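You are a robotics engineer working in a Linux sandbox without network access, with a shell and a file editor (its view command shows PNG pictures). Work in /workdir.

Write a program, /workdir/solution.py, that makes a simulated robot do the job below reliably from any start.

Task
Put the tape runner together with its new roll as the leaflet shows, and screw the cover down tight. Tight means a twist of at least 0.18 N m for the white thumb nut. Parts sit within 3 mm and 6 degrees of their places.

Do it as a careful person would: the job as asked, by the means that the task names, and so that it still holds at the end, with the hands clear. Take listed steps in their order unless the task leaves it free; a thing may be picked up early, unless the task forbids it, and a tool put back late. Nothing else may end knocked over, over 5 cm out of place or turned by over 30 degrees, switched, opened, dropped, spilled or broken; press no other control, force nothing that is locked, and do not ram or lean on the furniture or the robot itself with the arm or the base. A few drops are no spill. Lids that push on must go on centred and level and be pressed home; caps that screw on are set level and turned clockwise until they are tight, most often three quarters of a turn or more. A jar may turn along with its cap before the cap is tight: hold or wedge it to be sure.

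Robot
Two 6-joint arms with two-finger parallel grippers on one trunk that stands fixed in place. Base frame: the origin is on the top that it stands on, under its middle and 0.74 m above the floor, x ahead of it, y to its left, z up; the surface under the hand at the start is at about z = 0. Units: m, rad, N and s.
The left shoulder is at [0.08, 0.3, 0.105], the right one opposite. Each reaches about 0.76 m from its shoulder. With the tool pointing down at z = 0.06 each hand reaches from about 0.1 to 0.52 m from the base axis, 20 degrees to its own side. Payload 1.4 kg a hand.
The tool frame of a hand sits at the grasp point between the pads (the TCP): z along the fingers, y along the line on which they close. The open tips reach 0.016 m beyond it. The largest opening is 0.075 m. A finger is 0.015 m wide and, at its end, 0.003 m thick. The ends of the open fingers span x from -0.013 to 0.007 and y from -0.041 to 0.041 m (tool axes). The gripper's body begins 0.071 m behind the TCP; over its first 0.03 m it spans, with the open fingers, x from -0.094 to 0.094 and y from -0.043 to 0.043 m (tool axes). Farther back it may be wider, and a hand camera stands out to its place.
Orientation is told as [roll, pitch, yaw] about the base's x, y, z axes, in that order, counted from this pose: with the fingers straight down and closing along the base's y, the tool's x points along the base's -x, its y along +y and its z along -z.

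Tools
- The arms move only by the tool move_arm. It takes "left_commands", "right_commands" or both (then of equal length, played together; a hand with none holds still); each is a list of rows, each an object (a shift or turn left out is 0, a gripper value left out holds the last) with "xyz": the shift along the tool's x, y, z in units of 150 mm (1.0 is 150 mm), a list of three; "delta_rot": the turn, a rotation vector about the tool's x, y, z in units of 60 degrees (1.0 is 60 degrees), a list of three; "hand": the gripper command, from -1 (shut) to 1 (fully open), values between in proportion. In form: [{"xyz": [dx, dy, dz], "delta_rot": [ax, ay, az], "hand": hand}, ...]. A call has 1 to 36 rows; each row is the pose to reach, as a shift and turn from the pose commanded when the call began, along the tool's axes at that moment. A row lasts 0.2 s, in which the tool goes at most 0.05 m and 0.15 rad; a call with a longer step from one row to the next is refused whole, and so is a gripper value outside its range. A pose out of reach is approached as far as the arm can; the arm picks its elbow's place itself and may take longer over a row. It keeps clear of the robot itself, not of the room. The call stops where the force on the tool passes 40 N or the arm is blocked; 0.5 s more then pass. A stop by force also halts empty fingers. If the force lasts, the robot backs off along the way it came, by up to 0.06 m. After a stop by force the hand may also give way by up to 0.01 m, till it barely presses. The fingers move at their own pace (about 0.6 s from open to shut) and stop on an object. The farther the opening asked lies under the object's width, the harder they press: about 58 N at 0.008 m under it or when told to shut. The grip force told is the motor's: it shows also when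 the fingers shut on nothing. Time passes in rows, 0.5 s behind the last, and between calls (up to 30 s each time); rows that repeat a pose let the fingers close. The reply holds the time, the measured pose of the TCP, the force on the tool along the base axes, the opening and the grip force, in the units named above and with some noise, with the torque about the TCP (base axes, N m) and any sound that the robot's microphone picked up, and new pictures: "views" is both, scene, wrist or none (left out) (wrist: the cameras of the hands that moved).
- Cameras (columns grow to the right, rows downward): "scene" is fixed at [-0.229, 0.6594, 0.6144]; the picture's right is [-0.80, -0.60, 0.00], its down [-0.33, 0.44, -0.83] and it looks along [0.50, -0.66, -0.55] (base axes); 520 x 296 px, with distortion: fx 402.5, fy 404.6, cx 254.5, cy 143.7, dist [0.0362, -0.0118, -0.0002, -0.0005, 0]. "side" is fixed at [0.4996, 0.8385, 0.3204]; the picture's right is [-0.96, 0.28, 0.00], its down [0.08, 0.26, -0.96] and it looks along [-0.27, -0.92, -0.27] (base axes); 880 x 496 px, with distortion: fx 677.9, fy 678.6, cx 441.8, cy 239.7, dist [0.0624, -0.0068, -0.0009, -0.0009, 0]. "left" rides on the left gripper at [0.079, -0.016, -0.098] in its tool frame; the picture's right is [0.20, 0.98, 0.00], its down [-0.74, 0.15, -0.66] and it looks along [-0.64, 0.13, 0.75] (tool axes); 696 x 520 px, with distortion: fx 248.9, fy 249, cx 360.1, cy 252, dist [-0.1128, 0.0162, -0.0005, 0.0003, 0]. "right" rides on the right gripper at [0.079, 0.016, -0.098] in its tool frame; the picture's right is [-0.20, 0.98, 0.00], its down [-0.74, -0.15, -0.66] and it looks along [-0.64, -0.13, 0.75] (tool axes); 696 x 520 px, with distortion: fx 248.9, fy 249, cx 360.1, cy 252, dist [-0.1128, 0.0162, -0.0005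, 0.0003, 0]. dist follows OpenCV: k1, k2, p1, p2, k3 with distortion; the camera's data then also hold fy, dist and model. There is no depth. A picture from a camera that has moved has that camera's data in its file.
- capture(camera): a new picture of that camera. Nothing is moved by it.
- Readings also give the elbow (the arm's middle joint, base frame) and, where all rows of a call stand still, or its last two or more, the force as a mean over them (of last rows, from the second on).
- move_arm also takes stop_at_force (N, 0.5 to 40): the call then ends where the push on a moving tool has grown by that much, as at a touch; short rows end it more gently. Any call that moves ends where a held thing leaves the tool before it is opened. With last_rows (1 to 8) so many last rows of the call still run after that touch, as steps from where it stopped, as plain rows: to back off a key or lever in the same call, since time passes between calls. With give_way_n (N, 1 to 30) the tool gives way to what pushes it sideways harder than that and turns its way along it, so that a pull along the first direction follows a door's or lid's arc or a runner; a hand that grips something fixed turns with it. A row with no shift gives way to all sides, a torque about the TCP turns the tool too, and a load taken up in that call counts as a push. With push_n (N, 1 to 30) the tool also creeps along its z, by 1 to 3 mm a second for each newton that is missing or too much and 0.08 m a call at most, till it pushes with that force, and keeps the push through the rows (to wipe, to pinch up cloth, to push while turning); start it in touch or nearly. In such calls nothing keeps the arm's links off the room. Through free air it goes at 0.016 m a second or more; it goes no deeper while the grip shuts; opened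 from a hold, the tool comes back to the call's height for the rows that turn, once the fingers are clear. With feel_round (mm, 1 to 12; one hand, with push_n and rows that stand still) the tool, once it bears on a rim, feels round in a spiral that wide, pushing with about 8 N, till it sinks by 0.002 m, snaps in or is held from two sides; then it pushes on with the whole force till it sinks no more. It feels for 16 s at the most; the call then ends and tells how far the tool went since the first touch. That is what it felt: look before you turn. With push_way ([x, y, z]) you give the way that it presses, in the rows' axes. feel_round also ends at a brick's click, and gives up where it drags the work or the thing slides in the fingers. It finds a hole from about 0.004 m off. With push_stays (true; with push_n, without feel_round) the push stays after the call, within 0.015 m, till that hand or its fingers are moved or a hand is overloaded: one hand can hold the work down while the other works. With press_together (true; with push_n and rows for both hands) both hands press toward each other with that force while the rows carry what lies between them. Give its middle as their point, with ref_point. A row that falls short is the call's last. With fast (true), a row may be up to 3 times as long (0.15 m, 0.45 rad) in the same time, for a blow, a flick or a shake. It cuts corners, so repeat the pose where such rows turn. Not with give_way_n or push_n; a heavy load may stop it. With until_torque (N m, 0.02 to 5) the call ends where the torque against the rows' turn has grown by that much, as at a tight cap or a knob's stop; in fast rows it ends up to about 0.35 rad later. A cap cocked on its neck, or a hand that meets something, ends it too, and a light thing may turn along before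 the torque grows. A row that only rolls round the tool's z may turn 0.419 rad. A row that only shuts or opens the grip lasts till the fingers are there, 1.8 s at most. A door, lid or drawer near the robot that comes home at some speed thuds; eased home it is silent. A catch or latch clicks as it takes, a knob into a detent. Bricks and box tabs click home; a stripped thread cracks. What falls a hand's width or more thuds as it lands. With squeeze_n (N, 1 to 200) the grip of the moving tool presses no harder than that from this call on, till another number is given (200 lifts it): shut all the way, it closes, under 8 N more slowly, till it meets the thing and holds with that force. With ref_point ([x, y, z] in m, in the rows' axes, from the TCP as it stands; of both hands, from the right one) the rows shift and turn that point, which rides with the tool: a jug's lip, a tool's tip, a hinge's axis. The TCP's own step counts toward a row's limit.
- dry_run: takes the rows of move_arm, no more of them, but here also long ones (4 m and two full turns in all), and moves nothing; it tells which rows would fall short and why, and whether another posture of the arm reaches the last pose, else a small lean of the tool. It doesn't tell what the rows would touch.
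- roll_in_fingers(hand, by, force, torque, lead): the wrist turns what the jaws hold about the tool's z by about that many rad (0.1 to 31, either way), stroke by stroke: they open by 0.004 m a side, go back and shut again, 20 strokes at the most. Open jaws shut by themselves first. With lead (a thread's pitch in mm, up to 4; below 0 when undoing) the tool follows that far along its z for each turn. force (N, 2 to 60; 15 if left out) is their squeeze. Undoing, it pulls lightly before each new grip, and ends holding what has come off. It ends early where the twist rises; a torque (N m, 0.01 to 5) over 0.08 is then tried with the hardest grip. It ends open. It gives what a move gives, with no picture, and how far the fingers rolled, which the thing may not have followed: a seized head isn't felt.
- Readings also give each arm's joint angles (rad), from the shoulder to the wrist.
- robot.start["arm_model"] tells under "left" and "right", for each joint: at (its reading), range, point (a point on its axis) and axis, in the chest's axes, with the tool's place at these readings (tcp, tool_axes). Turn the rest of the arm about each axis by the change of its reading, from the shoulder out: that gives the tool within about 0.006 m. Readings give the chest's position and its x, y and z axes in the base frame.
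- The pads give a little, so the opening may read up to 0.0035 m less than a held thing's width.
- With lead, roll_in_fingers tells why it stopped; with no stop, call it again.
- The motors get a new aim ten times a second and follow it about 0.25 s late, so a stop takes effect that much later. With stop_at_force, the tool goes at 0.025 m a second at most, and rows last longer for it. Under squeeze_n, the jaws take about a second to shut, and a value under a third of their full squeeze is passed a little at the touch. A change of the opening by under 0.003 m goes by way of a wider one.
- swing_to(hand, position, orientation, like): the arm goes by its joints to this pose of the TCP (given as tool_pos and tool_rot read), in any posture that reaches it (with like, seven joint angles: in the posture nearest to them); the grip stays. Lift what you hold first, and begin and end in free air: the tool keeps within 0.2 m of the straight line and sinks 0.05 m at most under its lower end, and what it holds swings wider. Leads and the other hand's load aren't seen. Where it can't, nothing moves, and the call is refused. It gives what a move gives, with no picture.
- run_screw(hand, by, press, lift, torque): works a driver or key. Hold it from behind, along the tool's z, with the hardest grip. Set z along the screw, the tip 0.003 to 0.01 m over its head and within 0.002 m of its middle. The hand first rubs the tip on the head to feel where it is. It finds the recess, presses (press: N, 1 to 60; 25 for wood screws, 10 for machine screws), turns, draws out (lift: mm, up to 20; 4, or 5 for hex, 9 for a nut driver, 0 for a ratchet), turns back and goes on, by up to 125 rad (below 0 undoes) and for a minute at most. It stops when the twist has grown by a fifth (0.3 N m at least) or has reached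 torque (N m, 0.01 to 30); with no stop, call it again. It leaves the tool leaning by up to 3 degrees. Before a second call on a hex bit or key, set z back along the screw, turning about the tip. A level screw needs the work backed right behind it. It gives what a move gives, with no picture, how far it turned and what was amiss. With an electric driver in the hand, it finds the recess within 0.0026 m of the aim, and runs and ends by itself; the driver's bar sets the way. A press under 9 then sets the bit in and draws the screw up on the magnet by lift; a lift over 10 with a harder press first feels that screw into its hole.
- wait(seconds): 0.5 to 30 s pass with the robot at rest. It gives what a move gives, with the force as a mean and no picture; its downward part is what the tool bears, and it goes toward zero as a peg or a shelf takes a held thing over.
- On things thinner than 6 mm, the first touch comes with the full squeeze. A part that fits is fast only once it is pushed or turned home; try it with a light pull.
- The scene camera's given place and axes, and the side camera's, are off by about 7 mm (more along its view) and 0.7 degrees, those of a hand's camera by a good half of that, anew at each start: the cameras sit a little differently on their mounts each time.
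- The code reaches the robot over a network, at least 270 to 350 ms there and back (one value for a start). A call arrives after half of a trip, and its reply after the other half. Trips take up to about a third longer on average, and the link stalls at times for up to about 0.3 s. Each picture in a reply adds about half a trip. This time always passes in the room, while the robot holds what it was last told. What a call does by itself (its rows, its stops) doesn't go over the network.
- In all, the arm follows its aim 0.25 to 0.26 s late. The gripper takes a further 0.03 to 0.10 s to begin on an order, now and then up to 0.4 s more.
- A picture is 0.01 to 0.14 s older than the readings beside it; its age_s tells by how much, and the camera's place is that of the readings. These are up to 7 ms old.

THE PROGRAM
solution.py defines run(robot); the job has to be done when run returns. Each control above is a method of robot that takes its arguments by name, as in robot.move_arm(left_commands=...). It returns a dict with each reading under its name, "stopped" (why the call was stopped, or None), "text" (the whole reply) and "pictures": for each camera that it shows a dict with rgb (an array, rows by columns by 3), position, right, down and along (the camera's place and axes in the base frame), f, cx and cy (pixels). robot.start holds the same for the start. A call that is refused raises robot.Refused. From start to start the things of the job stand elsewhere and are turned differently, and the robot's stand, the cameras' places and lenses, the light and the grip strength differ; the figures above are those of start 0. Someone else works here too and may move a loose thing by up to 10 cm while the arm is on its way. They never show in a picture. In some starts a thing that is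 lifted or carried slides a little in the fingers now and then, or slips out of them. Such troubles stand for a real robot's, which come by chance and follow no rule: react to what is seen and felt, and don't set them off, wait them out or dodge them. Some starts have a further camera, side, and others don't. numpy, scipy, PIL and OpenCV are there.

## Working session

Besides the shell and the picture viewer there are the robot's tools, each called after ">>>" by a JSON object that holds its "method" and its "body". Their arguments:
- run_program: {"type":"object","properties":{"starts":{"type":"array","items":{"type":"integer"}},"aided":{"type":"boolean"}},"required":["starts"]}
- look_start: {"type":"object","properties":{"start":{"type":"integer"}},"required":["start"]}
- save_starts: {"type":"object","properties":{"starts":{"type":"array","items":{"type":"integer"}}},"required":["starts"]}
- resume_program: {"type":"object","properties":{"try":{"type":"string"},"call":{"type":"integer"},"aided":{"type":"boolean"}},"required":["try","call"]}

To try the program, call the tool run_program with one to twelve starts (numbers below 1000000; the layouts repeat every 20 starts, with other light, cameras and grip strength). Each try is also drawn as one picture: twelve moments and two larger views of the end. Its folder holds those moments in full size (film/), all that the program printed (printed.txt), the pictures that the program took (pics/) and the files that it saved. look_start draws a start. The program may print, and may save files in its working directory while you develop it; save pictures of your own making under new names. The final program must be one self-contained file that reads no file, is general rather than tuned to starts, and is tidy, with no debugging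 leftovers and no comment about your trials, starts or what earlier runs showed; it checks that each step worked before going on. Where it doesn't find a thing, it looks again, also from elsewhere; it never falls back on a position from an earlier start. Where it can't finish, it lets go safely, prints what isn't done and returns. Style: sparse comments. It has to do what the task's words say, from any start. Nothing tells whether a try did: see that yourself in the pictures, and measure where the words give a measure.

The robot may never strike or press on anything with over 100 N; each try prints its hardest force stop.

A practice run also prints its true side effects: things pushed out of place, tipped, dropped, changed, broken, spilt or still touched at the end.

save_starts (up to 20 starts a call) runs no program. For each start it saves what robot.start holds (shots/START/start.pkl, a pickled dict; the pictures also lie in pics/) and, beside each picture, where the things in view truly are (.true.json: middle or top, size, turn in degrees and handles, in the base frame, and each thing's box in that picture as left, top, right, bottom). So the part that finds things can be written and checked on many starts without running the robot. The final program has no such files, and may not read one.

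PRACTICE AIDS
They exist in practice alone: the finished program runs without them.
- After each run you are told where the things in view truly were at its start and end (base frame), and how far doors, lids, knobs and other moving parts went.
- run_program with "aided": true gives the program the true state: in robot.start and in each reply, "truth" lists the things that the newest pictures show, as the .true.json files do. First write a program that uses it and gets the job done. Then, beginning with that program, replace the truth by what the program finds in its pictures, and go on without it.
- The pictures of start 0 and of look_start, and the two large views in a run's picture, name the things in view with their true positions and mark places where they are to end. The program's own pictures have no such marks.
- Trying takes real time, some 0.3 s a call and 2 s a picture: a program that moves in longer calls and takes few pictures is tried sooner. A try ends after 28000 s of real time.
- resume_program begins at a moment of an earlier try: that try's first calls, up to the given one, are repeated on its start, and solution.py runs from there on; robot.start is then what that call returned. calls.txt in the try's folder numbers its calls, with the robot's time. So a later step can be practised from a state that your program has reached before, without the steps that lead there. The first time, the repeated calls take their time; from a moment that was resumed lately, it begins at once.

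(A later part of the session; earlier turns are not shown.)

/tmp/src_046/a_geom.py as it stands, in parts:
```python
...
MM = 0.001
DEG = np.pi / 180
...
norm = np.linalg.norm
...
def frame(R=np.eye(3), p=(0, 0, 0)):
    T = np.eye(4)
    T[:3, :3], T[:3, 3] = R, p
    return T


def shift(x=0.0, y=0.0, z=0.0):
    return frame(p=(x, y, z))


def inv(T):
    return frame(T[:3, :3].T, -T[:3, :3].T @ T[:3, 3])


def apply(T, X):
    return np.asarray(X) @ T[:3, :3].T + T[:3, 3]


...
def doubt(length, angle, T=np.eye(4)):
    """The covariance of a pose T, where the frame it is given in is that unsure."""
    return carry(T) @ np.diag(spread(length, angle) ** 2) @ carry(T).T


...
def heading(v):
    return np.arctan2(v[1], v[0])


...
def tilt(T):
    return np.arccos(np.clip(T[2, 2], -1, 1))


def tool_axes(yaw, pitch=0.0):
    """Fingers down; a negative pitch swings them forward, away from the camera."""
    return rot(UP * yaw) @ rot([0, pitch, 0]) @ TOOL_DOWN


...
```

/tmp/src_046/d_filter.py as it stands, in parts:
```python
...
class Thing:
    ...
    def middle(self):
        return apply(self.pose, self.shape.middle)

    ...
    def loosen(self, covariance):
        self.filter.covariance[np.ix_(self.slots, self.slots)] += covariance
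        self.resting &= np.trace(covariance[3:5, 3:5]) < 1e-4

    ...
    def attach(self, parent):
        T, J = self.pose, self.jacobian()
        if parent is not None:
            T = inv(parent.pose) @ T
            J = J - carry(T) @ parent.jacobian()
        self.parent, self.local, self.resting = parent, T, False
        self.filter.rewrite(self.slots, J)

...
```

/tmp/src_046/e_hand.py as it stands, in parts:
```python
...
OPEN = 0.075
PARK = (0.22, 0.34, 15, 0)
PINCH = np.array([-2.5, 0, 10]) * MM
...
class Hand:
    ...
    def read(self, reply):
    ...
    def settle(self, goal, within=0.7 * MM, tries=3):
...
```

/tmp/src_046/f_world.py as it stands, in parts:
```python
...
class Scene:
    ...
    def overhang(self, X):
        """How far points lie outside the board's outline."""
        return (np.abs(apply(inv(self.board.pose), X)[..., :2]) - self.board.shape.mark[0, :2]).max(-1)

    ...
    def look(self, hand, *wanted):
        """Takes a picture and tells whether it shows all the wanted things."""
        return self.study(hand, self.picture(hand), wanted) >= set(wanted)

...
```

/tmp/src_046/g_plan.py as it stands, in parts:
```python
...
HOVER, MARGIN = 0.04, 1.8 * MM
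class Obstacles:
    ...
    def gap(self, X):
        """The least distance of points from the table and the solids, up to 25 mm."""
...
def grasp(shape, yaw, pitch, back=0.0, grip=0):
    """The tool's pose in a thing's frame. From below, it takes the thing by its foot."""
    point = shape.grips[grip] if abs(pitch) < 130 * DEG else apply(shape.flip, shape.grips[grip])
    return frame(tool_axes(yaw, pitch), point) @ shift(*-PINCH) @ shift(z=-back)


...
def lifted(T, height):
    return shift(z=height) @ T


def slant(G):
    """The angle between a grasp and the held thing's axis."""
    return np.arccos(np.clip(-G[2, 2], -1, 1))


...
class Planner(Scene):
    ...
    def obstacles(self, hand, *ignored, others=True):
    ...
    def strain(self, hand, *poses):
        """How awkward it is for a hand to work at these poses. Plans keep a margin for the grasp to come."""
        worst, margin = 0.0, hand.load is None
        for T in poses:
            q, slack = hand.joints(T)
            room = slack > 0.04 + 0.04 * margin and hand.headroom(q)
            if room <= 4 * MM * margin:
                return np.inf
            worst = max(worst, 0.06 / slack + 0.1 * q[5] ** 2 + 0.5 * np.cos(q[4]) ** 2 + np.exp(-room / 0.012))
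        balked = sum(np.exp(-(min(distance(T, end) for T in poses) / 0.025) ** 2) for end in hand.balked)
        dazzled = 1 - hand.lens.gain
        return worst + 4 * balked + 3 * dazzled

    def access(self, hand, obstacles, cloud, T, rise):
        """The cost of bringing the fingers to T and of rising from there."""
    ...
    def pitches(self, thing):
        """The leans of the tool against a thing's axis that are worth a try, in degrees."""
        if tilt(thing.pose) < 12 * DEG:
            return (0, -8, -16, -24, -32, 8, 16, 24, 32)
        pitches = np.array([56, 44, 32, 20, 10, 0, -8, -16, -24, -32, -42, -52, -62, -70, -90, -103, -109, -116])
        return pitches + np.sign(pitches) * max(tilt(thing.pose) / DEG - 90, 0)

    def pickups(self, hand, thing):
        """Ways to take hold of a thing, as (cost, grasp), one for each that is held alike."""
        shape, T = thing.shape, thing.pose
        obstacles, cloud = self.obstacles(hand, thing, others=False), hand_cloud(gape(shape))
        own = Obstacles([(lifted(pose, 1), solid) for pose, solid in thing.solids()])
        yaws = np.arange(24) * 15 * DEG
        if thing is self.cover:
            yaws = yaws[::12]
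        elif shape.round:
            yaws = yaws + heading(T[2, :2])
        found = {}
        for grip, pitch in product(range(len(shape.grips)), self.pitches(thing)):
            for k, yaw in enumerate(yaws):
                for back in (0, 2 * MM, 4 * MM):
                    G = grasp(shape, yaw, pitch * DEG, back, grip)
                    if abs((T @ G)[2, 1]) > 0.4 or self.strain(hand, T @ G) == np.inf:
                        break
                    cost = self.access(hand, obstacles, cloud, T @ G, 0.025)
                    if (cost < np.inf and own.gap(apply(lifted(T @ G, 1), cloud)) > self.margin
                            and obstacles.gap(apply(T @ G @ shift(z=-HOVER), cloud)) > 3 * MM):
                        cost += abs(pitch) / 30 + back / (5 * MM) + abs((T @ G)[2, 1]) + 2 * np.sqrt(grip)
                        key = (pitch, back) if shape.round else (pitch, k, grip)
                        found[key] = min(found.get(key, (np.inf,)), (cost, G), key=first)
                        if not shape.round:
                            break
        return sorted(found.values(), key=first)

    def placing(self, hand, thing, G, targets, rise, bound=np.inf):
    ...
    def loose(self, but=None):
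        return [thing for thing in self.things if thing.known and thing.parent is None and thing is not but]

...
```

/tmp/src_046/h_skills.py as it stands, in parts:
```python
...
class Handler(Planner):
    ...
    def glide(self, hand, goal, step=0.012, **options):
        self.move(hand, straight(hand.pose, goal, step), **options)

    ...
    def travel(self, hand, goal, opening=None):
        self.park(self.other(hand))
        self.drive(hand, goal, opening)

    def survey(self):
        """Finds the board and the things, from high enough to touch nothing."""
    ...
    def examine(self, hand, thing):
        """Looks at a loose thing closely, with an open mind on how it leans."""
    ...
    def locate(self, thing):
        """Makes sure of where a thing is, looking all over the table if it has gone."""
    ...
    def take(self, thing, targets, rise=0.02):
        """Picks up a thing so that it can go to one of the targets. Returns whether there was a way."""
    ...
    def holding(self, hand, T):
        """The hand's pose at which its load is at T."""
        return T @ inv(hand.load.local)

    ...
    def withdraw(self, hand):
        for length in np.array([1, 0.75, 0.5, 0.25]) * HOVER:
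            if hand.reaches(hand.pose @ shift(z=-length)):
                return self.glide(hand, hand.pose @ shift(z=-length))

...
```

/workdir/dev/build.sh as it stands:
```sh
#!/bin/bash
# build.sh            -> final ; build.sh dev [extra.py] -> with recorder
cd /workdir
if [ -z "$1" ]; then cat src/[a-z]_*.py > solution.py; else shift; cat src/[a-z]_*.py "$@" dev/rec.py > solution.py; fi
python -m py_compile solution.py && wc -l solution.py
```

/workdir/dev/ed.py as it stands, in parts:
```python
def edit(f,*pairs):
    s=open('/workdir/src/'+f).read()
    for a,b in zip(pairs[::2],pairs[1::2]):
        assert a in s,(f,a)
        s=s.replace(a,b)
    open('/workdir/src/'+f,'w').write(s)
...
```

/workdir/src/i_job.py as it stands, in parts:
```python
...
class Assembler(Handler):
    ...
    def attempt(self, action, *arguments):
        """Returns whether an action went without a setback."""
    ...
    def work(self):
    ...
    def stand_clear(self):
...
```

View /tmp/a.png

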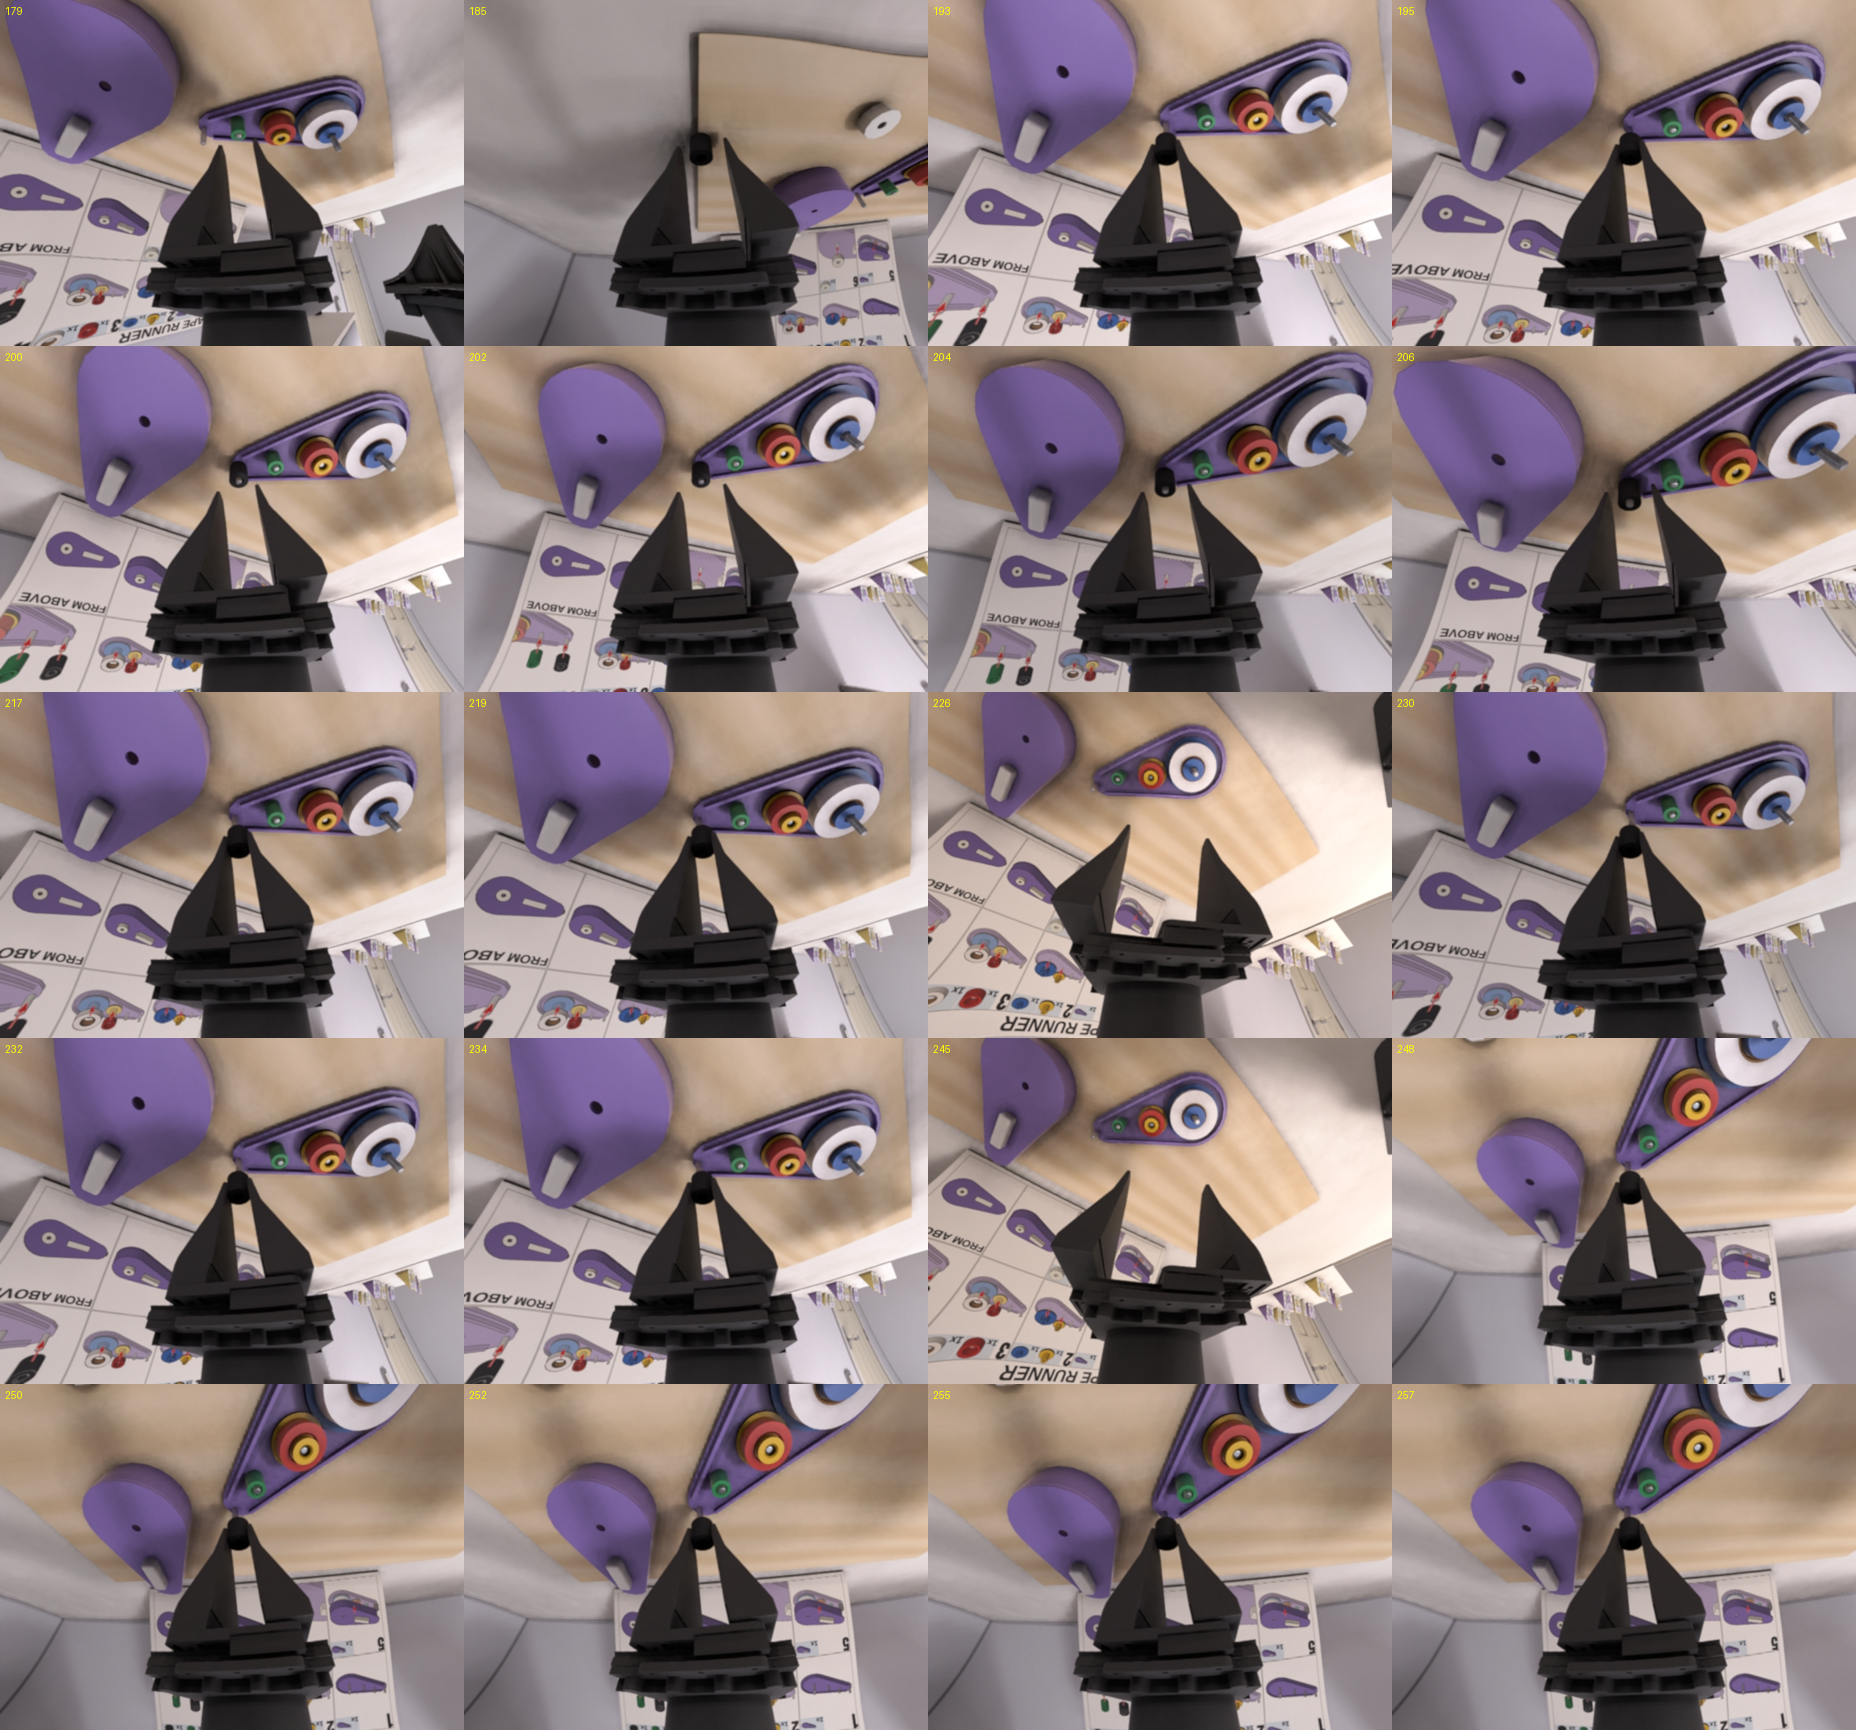

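```bash
cd /workdir; export OMP_NUM_THREADS=1; python - <<'E'
exec(open('dev/ed.py').read())
edit('e_hand.py','PARK = (0.22, 0.34, 15, 0)','PARK = (0.22, 0.325, 10, 0)')
edit('g_plan.py','worst, margin = 0.0, hand.load is None','worst, margin = 0.0, 0 if hand.load else self.margin / MARGIN',
'''        found = {}
        for grip, pitch in product(range(len(shape.grips)), self.pitches(thing)):
            for k, yaw in enumerate(yaws):
                for back in (0, 2 * MM, 4 * MM):
                    G = grasp(shape, yaw, pitch * DEG, back, grip)
                    if abs((T @ G)[2, 1]) > 0.4 or self.strain(hand, T @ G) == np.inf:
                        break
                    cost = self.access(hand, obstacles, cloud, T @ G, 0.025)
                    if (cost < np.inf and own.gap(apply(lifted(T @ G, 1), cloud)) > self.margin
                            and obstacles.gap(apply(T @ G @ shift(z=-HOVER), cloud)) > 3 * MM):
                        cost += abs(pitch) / 30 + back / (5 * MM) + abs((T @ G)[2, 1]) + 2 * np.sqrt(grip)
                        key = (pitch, back) if shape.round else (pitch, k, grip)
                        found[key] = min(found.get(key, (np.inf,)), (cost, G), key=first)
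                        if not shape.round:
                            break
        return sorted(found.values(), key=first)
''','''        # What lies close beside something is approached off centre.
        asides, found = np.array((0, 4.5, -4.5, 8, -8) if tilt(T) > 60 * DEG else (0,)) * MM, {}
        for grip, pitch in product(range(len(shape.grips)), self.pitches(thing)):
            for k, yaw in enumerate(yaws):
                for back in (0, 2 * MM, 4 * MM):
                    G = grasp(shape, yaw, pitch * DEG, back, grip)
                    if abs((T @ G)[2, 1]) > 0.4 or self.strain(hand, T @ G) == np.inf:
                        break
                    for aside in asides:
                        cost = self.access(hand, obstacles, cloud, T @ G @ shift(y=aside), 0.025)
                        if cost < np.inf:
                            break
                    if (cost < np.inf and own.gap(apply(lifted(T @ G, 1), cloud)) > self.margin
                            and obstacles.gap(apply(T @ G @ shift(0, aside, -HOVER), cloud)) > 3 * MM):
                        cost += abs(pitch) / 30 + (back + abs(aside)) / (5 * MM) + abs((T @ G)[2, 1]) + 2 * np.sqrt(grip)
                        key = (pitch, back) if shape.round else (pitch, k, grip)
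                        found[key] = min(found.get(key, (np.inf,)), (cost, G @ shift(y=aside)), key=first)
                        if not shape.round:
                            break
        return sorted(found.values(), key=first)
''')
E
(for s in 65 223; do python dev/mock.py $s $((s+1)) v | cut -c1-200; done) > /tmp/o1.txt & (for s in 245 182; do python dev/mock.py $s $((s+1)) v | cut -c1-200; done) > /tmp/o2.txt; wait; cat /tmp/o1.txt /tmp/o2.txt; cat dev/rec.py; cat dev/x_drop.py
```

```text
65 OK 8 moves 9 stroke 21 cpu 19 [] [] 0 
  put case [310.  60.  32.] left
  put small wheel [315.  55.  26.] left
  put large wheel [277.  88.  26.] left
  put spool [315.  55.  25.] left
  put tape roll [277.  88.  25.] left
  put guide roller [342.  26.  23.] left
  put nose roller [373.   8.  23.] right
  put cover [310.  60.  36.] left
  put thumb nut [277.  88.  56.] right

223 OK 8 moves 10 stroke 21 cpu 26 [] [] 0 
  put case [295.   0.  32.] left
  put small wheel [291.   6.  26.] left
  put large wheel [317. -38.  26.] left
  put spool [291.   6.  25.] left
  put tape roll [317. -38.  25.] left
  put guide roller [ 410. -225.   20.] right
  put guide roller [276.  43.  23.] right
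  put nose roller [254.  71.  23.] right
  put cover [295.   0.  36.] right
  put thumb nut [317. -38.  56.] right

245 OK 8 moves 12 stroke 21 cpu 37 [] ['there is too little room.'] 1 
  put case [280. -20.  32.] left
  put small wheel [279. -13.  26.] left
  put large wheel [288. -63.  26.] left
  put spool [279. -13.  25.] left
  put tape roll [288. -63.  25.] left
  put guide roller [277.  27.  23.] left
  put nose roller [360. 250.  20.] left
  put nose roller [266.  60.  23.] left
Setback: there is too little room.
  put cover [ 385. -275.   23.] right
  put cover [ 310. -275.   23.] right
  put cover [280. -20.  36.] right
  put thumb nut [288. -63.  56.] right

182 OK 8 moves 9 stroke 21 cpu 20 [] [] 0 
  put small wheel [213.  34.  26.] left
  put large wheel [214. -17.  26.] left
  put spool [213.  34.  25.] left
  put tape roll [214. -17.  25.] left
  put guide roller [ 385. -300.   12.] right
  put guide roller [218.  73.  23.] right
  put nose roller [213. 108.  23.] right
  put cover [213.  26.  36.] right
  put thumb nut [214. -17.  56.] right



# ---- dev recorder
import pickle as _pickle, traceback as _tb, time as _time, sys as _sys
np.set_printoptions(precision=1,suppress=True,linewidth=200)
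def _dump(sc):
    names={id(x):x.name for x in sc.things+[sc.board]};names.update({id(h):h.side for h in sc.hands});names[id(None)]=None
    return dict(cov=sc.filter.covariance.astype(np.float64).copy(),
        hands=[dict(offsets=h.offsets,play=h.play,base=h.base,q=h.q,aim=h.aim,mount=h.mount,load=names[id(h.load)],reply={k:v for k,v in h.reply.items() if k not in('pictures','truth','text')}) for h in sc.hands],
        things=[dict(parent=names[id(t.parent)],local=t.local,known=t.known,resting=t.resting,stale=t.stale,fallen=t.fallen) for t in sc.things+[sc.board]],
        extra={k:v for k,v in vars(sc).items() if isinstance(v,(bool,int,float,np.bool_,np.ndarray)) or k=='reserved'})
def _restore(sc,d):
    by={x.name:x for x in sc.things+[sc.board]};by.update({h.side:h for h in sc.hands});by[None]=None
    for h,s in zip(sc.hands,d['hands']):
        h.read(s['reply']);h.offsets,h.play,h.base,h.q,h.mount,h.load=s['offsets'],s['play'],s['base'],s['q'],s['mount'],by[s['load']];h.nudge(np.zeros(18));h.aim=s.get('aim',h.reading)
    for t,s in zip(sc.things+[sc.board],d['things']):
        t.parent,t.local,t.known,t.resting=by[s['parent']],s['local'],s['known'],s['resting'];t.stale=s.get('stale',False);t.fallen=s.get('fallen',False)
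    sc.filter.covariance=d['cov'].copy();vars(sc).update(d['extra'])
class _Rec:
    def __init__(s, robot):
        s._r=robot; s.start=robot.start; s.Refused=robot.Refused; s.log=[('start',{},s._strip(robot.start))]; s.n=0; s.states={}; s.sc=None
    def _strip(s, r):
        r=dict(r)
        if r.get('pictures'):
            r['pictures']={k:{**p,'rgb':cv2.imencode('.jpg',p['rgb'][...,::-1],[cv2.IMWRITE_JPEG_QUALITY,98,cv2.IMWRITE_JPEG_SAMPLING_FACTOR,cv2.IMWRITE_JPEG_SAMPLING_FACTOR_444])[1].tobytes(),'bgr':1} for k,p in r['pictures'].items() if k in('left','right')}
        return r
    def __getattr__(s, name):
        if name.startswith('_'): raise AttributeError(name)
        f=getattr(s._r,name)
        def call(**kw):
            assert s.n<700,'call cap'
            r=f(**kw); s.n+=1; s.log.append((name,kw,s._strip(r)))
            if name=='capture' and s.sc: s.states[s.n]=_dump(s.sc)
            if name!='move_arm' and name!='capture': print('   ',s.n,name,kw,r['text'][:300].replace('\n',' '))
            return r
        return call
def _fmt(a):
    if isinstance(a,Thing): return a.name
    if isinstance(a,Hand): return a.side
    if isinstance(a,float): return '%.4f'%a
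    if isinstance(a,np.ndarray) and a.shape==(4,4): return str((a[:3,3]*1000).round())
    if isinstance(a,(bool,int,str)) or a is None: return str(a)
    if isinstance(a,tuple): return '('+','.join(map(_fmt,a))+')'
    return '.'
def _trace(cls,name,state=False):
    if not hasattr(cls,name): return
    f=getattr(cls,name)
    def g(self,*a,**k):
        REC.sc=self
        if state: REC.states[('at',REC.n)]=_dump(self)
        print(f'#{REC.n} {name}',*map(_fmt,a));return f(self,*a,**k)
    setattr(cls,name,g)
def _install():
    for n in 'survey take pick put_down release line_up hold take_case take_part clear recover snug stand_clear'.split(): _trace(Assembler,n)
    for n in 'fit_part present tighten step'.split(): _trace(Assembler,n,True)
    follow,accept,track,detect,transfer,grip=Hand.follow,Scene.accept,Scene.track,Scene.detect,Planner.transfer,Hand.grip
    def _follow(h,poses,*a,**k):
        r=follow(h,poses,*a,**k);e=poses[-1][:3,3]-h.pose[:3,3]
        m=''
        if h.load and h.load.name in SEATS and norm(REC.sc.misfit(h.load)[:2,3])<.02: x=untwist(REC.sc.misfit(h.load));m=f'misfit {x[:3]*1000} {x[3:]/DEG}'
        print(f'   {REC.n} mv {h.side[0]} n{len(poses)} at {(h.pose[:3,3]*1000).round()} short {e*1000} {rotvec(poses[-1][:3,:3]@h.pose[:3,:3].T)/DEG} F{h.force} T{h.torque[2]:.2f} w{h.opening*1000:.1f} {(h.stopped or "")[:110]} {h.reply.get("sound") or ""} {m}');return r
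    def _grip(h,*a,**k):
        grip(h,*a,**k);print(f'   {REC.n} grip {a} -> {h.opening*1000:.1f} F{h.force} {h.stopped or ""}')
    def _accept(s,h,t,fit):
        s._last=fit;accept(s,h,t,fit)
    def _track(s,h,v,t,wanted):
        b=inv(h.pose)@t.pose;s._last=None;r=track(s,h,v,t,wanted)
        if wanted:
            f=s._last or s.measure(h,v,t);a=inv(h.pose)@t.pose;m=''
            if t.name in SEATS and s.case.known and norm(s.misfit(t)[:2,3])<.02: x=untwist(s.misfit(t));m=f'misfit {x[:3]*1000} {x[3:]/DEG}'
            print(f'   {REC.n} see {t.name} {r} q{f.quality:.2f} sc{f.score:.2f} sh{f.share:.2f} su{f.surprise:.0f} d{(a[:3,3]-b[:3,3])*1000} {rotvec(a[:3,:3]@b[:3,:3].T)/DEG} tilt{tilt(t.pose)/DEG:.1f}{"r"*bool(t.resting)} {m}')
        return r
    def _detect(s,h,v,t,*a,**k):
        r=detect(s,h,v,t,*a,**k)
        if r: print(f'   {REC.n} detect {t.name} {(t.middle*1000).round()} tilt{tilt(t.pose)/DEG:.1f}{"r"*bool(t.resting)}')
        return r
    def _transfer(s,t,*a,**k):
        t0=_time.process_time();r=transfer(s,t,*a,**k)
        if r[1]:
            P,Q=t.pose@r[2],r[3]@r[2]
            print(f'   plan {t.name} cost{r[0]:.1f} {r[1].side} pitch {np.arcsin(P[2,0])/DEG:.0f}->{np.arcsin(Q[2,0])/DEG:.0f} yaw {heading(-P[:2,0])/DEG:.0f}->{heading(-Q[:2,0])/DEG:.0f} to {_fmt(r[3])} {_time.process_time()-t0:.1f}s')
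        else: print('   plan',t.name,'none')
        return r
    Hand.follow,Scene.accept,Scene.track,Scene.detect,Planner.transfer,Hand.grip=_follow,_accept,_track,_detect,_transfer,_grip
def _pic(p):
    if not isinstance(p['rgb'],bytes): return p
    im=cv2.imdecode(np.frombuffer(p['rgb'],np.uint8),1);return {**p,'rgb':im[...,::-1].copy() if p.get('bgr') else im}
def resumed(robot,folder,call):
    log=_pickle.load(open(f'/workdir/runs/{folder}/log.pkl','rb'));states=_pickle.load(open(f'/workdir/runs/{folder}/states.pkl','rb'))
    now=robot.start;st=dict(log[0][2]);st['pictures']={k:_pic(p) for k,p in st['pictures'].items()}
    robot.start=st;robot.log=log[:1]+[None]*call;robot.n=call
    sc=Assembler(robot)
    for h in sc.hands: h.lens=View(st['pictures'][h.side])
    _restore(sc,states[('at',call)] if ('at',call) in states else states[call]);robot.sc=sc
    return sc
class _Tee:
    def __init__(s): s.lines=[]
    def write(s,x): s.lines.append(x)
    def flush(s): pass
_run=run
def run(robot):
    global REC
    REC=rec=_Rec(robot); t=_time.process_time();_install();out=_sys.stdout;_sys.stdout=tee=_Tee()
    try: _run(rec)
    except Exception: _tb.print_exc(file=_sys.stdout)
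    _sys.stdout=out;text=''.join(tee.lines);open('trace.txt','w').write(text)
    print('\n'.join(l[:160] for l in text.split('\n') if l and l[0] not in '# ')[-900:])
    print('calls',rec.n,'pics',sum(1 for l in rec.log if l and l[0]=='capture'),'cpu',round(_time.process_time()-t))
    _pickle.dump(rec.log,open('log.pkl','wb'));_pickle.dump(rec.states,open('states.pkl','wb'))

# practice harness: lets parts fall while they are carried; stops before the nut is run down
_plain=run
SHARE,NAMES_=0.6,None
def run(robot):
    rng=np.random.default_rng(int(abs(robot.start['left_tool_pos'][0]*1e4+robot.start['right_tool_pos'][1]*1e7)))
    todo={n for n in list(SEATS)+['case'] if rng.random()<(1 if 'wheel' in n or 'nut' in n else SHARE)}
    move=Handler.move
    def faulty(s,hand,poses,opening=None,**o):
        t=hand.load
        if not t or t.name not in todo or len(poses)<9: return move(s,hand,poses,opening,**o)
        todo.discard(t.name);k=int(rng.integers(4,min(len(poses),34)))
        real=robot._r.move_arm
        class Wrap:
            def __getattr__(_,n): return getattr(robot,n)
            def move_arm(_,**kw):
                rows=kw[hand.side+'_commands'];rows[max(len(rows)-3,0)]['hand']=jaw_command(t.shape.width+.012)
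                return robot.move_arm(**kw)
        hand.robot=Wrap()
        try: hand.follow(poses[:k+2],rest=0)
        finally: hand.robot=robot
        print(f'DROP {t.name} row {k}/{len(poses)} from {(t.middle*1000).round()}')
        hand.stopped='left the tool'
        raise Setback('dropped')
    Handler.move=faulty
    def tighten(s): s.tight=True
    Assembler.tighten=tighten
    _plain(robot)
```

```bash
cd /workdir; export OMP_NUM_THREADS=1; cat > dev/x_edge.py <<'E'


# practice harness: lays a lying roller close along the board's near edge, then lets the program stand it up
def run(robot):
    job=Assembler(robot);job.survey()
    def tighten(s): s.tight=True
    Assembler.tighten=tighten
    for t in job.parts[4:6]:
        if not t.known or t.middle[2]<.014: job.locate(t)
    lying=[p for p in job.parts[4:6] if tilt(p.pose)>60*DEG]
    if lying:
        t=lying[0];r=t.shape.width/2
        def pose(G,place,turn):
            T=frame(tool_axes(heading(job.board.pose[:,0])+turn,0))@inv(G)
            return shift(*(place-apply(T,t.shape.middle)))@T
        def spot(y,gap): return apply(job.board.pose,np.array([-.145-gap-r,y-job.board.pose[1,3],r]))
        free=lambda y:min(norm(apply(o.pose,o.shape.cloud)[:,:2]-spot(y,0)[:2],axis=1).min() for o in job.loose(t))
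        y=max(np.arange(-.2,.21,.02),key=lambda y:min(free(y),.07)-abs(y-t.middle[1])/10)
        targets=[(0,lambda G,turn=turn:pose(G,spot(y,.02),turn) if abs(slant(G)-np.pi/2)<.02 else None) for turn in (np.pi/2,-np.pi/2)]
        if job.take(t,lambda:targets):
            hand=t.parent;G=inv(t.local)
            turn=min((np.pi/2,-np.pi/2),key=lambda a:job.strain(hand,pose(G,spot(y,.02),a)@G))
            job.travel(hand,job.holding(hand,lifted(pose(G,spot(y,.006),turn),.014)));job.look(hand,t)
            G=inv(t.local);goal=job.holding(hand,pose(G,spot(y,.006),turn))
            job.glide(hand,goal,.003,rest=2);hand.settle(goal);job.look(hand,t)
            hand.load=None;t.attach(None);t.loosen(doubt(2*MM,.04));t.stale=t.fallen=True
            hand.grip(t.shape.width+.002);job.withdraw(hand);job.examine(hand,t)
            print(f'STAGED {t.name} gap {(job.overhang(t.middle)-r)*1000:.1f} mm, axis {t.pose[:3,2]}')
            for _ in range(6):
                loaded=[h for h in job.hands if h.load]
                if not loaded and tilt(t.pose)<10*DEG and t.known: break
                if not (job.attempt(job.unload,loaded[0],t if 0 else None) if loaded else job.attempt(job.take_part,t)):
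                    for h in job.hands: job.attempt(job.recover,h)
            print(f'RESULT tilt {tilt(t.pose)/DEG:.0f} at {(t.middle*1000).round()}')
        else: print('NOT STAGED')
    else: job.work()
    job.stand_clear()
E
awk 'length>120{print FILENAME": "FNR}' src/*.py; dev/build.sh dev dev/x_edge.py
```

```text
src/g_plan.py: 156
2357 solution.py
```

>>> {"method": "run_program", "body": {"starts": [250,11,14,24,35], "aided": true}}

```text
start 250: the program ran to its end; ended at 769 s after 485 calls; force stops 0; side effects: none; picture: runs/047_start250/film.png
truly, at the start (base frame, m): tape runner case middle [0.236, 0.106, 0.033], turned -110.0 degrees; large drive wheel middle [0.36, 0.194, 0.021], turned -94.0 degrees; small drive wheel middle [0.247, 0.305, 0.021], turned 7.0 degrees; new tape roll middle [0.421, 0.317, 0.016], turned 166.0 degrees; red winding spool middle [0.462, 0.19, 0.016], turned -79.0 degrees; black nose roller middle [0.3, -0.208, 0.018], turned -72.0 degrees; green guide roller middle [0.474, -0.256, 0.01], turned 103.0 degrees; tape runner cover middle [0.419, -0.082, 0.031], turned 171.0 degrees; white thumb nut middle [0.269, -0.067, 0.015], turned -105.0 degrees; runner project board middle [0.37, 0.09, 0.004], turned -90.0 degrees; leaflet middle [0.641, 0.048, 0.133], turned -89.0 degrees
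truly, at the end (base frame, m): tape runner case middle [0.32, 0.064, 0.033], turned 140.0 degrees; large drive wheel middle [0.287, 0.091, 0.026], turned -119.0 degrees; small drive wheel middle [0.325, 0.059, 0.026], turned -48.0 degrees; new tape roll middle [0.287, 0.09, 0.026], turned 141.0 degrees; red winding spool middle [0.325, 0.059, 0.026], turned -164.0 degrees; black nose roller middle [0.383, 0.012, 0.023], turned 48.0 degrees; tape runner cover middle [0.321, 0.063, 0.036], turned 140.0 degrees; white thumb nut middle [0.287, 0.091, 0.057], turned -87.0 degrees; runner project board middle [0.37, 0.09, 0.004], turned -90.0 degrees
Setback: the left hand was stopped: stopped in row 20 (left hand): the held thing left the tool; the commanded pose is now the measured one.
The case has slipped out.
Setback: the nose roller does not go on.
Setback: the nose roller does not go on.
Setback: the nose roller does not go on.
Setback: the cover does not go on.
Setback: the left hand was stopped: stopped in row 11 (left hand): the held thing left the tool; the commanded pose is now the measured one.
The cover has slipped out.
calls 485 pics 200 cpu 121

start 11: the program ran to its end; ended at 146 s after 71 calls; force stops 0; side effects: none; picture: runs/047_start11/film.png
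truly, at the start (base frame, m): tape runner case middle [0.237, 0.167, 0.033], turned 12.0 degrees; large drive wheel middle [0.427, 0.337, 0.021], turned -82.0 degrees; small drive wheel middle [0.216, 0.413, 0.018], turned 164.0 degrees; new tape roll middle [0.43, 0.22, 0.016], turned 118.0 degrees; red winding spool middle [0.364, 0.51, 0.008], turned -15.0 degrees; black nose roller middle [0.208, -0.021, 0.009], turned -92.0 degrees; green guide roller middle [0.359, 0.264, 0.018], turned 98.0 degrees; tape runner cover middle [0.445, 0.029, 0.031], turned -90.0 degrees; white thumb nut middle [0.227, -0.082, 0.015], turned -157.0 degrees; runner project board middle [0.37, 0.14, 0.004], turned -90.0 degrees; leaflet middle [0.631, 0.165, 0.133], turned -91.0 degrees
truly, at the end (base frame, m): tape runner case middle [0.237, 0.167, 0.033], turned 12.0 degrees; large drive wheel middle [0.427, 0.337, 0.021], turned -82.0 degrees; small drive wheel middle [0.216, 0.413, 0.018], turned 164.0 degrees; new tape roll middle [0.43, 0.22, 0.016], turned 118.0 degrees; red winding spool middle [0.364, 0.51, 0.008], turned -15.0 degrees; black nose roller middle [0.351, -0.277, 0.01], turned 42.0 degrees; green guide roller middle [0.359, 0.264, 0.018], turned 99.0 degrees; tape runner cover middle [0.445, 0.029, 0.031], turned -90.0 degrees; white thumb nut middle [0.227, -0.082, 0.015], turned -157.0 degrees; runner project board middle [0.37, 0.14, 0.004], turned -90.0 degrees; leaflet middle [0.631, 0.165, 0.133], turned -91.0 degrees
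STAGED nose roller gap 9.7 mm, axis [ 0. -1. -0.]
Setback: the right hand was stopped: stopped in row 8 (right hand): the held thing left the tool; the commanded pose is now the measured one.
The nose roller has slipped out.
RESULT tilt 0 at [ 360. -277.   10.]
calls 71 pics 24 cpu 31

start 14: the program ran to its end; ended at 15 s after 8 calls; force stops 0; side effects: none; picture: runs/047_start14/film.png
truly, at the start (base frame, m): tape runner case middle [0.238, -0.012, 0.033], turned 63.0 degrees; large drive wheel middle [0.438, 0.15, 0.021], turned -84.0 degrees; small drive wheel middle [0.289, 0.231, 0.021], turned -174.0 degrees; new tape roll middle [0.537, 0.332, 0.008], turned 28.0 degrees; red winding spool middle [0.494, 0.218, 0.016], turned -115.0 degrees; black nose roller middle [0.425, 0.065, 0.018], turned -70.0 degrees; green guide roller middle [0.531, -0.124, 0.007], turned -82.0 degrees; tape runner cover middle [0.445, -0.121, 0.031], turned -90.0 degrees; white thumb nut middle [0.262, -0.205, 0.015], turned -16.0 degrees; runner project board middle [0.37, -0.01, 0.004], turned -90.0 degrees; leaflet middle [0.643, 0.001, 0.133], turned -90.0 degrees
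truly, at the end (base frame, m): tape runner case middle [0.238, -0.012, 0.033], turned 63.0 degrees; large drive wheel middle [0.438, 0.15, 0.021], turned -84.0 degrees; small drive wheel middle [0.289, 0.231, 0.021], turned -174.0 degrees; new tape roll middle [0.537, 0.332, 0.008], turned 28.0 degrees; red winding spool middle [0.494, 0.218, 0.016], turned -115.0 degrees; black nose roller middle [0.425, 0.065, 0.018], turned -70.0 degrees; green guide roller middle [0.531, -0.124, 0.007], turned -82.0 degrees; tape runner cover middle [0.445, -0.121, 0.031], turned -90.0 degrees; white thumb nut middle [0.262, -0.205, 0.015], turned -16.0 degrees; runner project board middle [0.37, -0.01, 0.004], turned -90.0 degrees
NOT STAGED
calls 8 pics 4 cpu 11

start 24: the program ran to its end; ended at 119 s after 53 calls; force stops 0; side effects: none; picture: runs/047_start24/film.png
truly, at the start (base frame, m): tape runner case middle [0.266, 0.128, 0.033], turned -76.0 degrees; large drive wheel middle [0.28, 0.339, 0.021], turned -73.0 degrees; small drive wheel middle [0.243, 0.266, 0.021], turned 88.0 degrees; new tape roll middle [0.251, 0.445, 0.013], turned -77.0 degrees; red winding spool middle [0.372, 0.485, 0.008], turned 48.0 degrees; black nose roller middle [0.2, -0.034, 0.009], turned -100.0 degrees; green guide roller middle [0.429, 0.138, 0.018], turned -77.0 degrees; tape runner cover middle [0.446, 0.018, 0.031], turned -91.0 degrees; white thumb nut middle [0.22, 0.0, 0.012], turned -124.0 degrees; runner project board middle [0.372, 0.13, 0.004], turned -91.0 degrees; leaflet middle [0.639, 0.172, 0.133], turned -92.0 degrees
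truly, at the end (base frame, m): 
STAGED nose roller gap 10.0 mm, axis [ 0.2  1.  -0. ]
RESULT tilt 0 at [ 359. -200.   10.]
calls 53 pics 20 cpu 26

start 35: the program ran to its end; ended at 171 s after 74 calls; force stops 2, the hardest at 51 N; side effects: none; picture: runs/047_start35/film.png
truly, at the start (base frame, m): tape runner case middle [0.161, -0.012, 0.031], turned -93.0 degrees; large drive wheel middle [0.486, 0.354, 0.013], turned -49.0 degrees; small drive wheel middle [0.421, 0.117, 0.021], turned -165.0 degrees; new tape roll middle [0.345, 0.055, 0.016], turned -79.0 degrees; red winding spool middle [0.291, 0.155, 0.016], turned 86.0 degrees; black nose roller middle [0.164, -0.138, 0.009], turned -94.0 degrees; green guide roller middle [0.257, -0.003, 0.018], turned -110.0 degrees; tape runner cover middle [0.28, -0.241, 0.031], turned 80.0 degrees; white thumb nut middle [0.174, -0.249, 0.012], turned -125.0 degrees; runner project board middle [0.322, 0.024, 0.004], turned -89.0 degrees; leaflet middle [0.59, 0.039, 0.133], turned -89.0 degrees
truly, at the end (base frame, m): tape runner case middle [0.164, -0.019, 0.031], turned -92.0 degrees; large drive wheel middle [0.486, 0.354, 0.013], turned -49.0 degrees; small drive wheel middle [0.422, 0.117, 0.021], turned -165.0 degrees; new tape roll middle [0.346, 0.054, 0.016], turned -79.0 degrees; red winding spool middle [0.291, 0.154, 0.016], turned 86.0 degrees; black nose roller middle [0.402, -0.304, 0.01], turned -167.0 degrees; green guide roller middle [0.258, -0.003, 0.018], turned -110.0 degrees; tape runner cover middle [0.28, -0.241, 0.031], turned 80.0 degrees; white thumb nut middle [0.173, -0.247, 0.011], turned -114.0 degrees; runner project board middle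 [0.322, 0.024, 0.004], turned -89.0 degrees
STAGED nose roller gap 9.0 mm, axis [ 0.  1. -0.]
Setback: the right hand does not get to the nose roller.
Setback: the right hand was stopped: out of reach.
Setback: the right hand does not get to the nose roller.
Setback: the right hand does not get to the nose roller.
RESULT tilt 0 at [ 407. -303.   10.]
calls 74 pics 24 cpu 48
```

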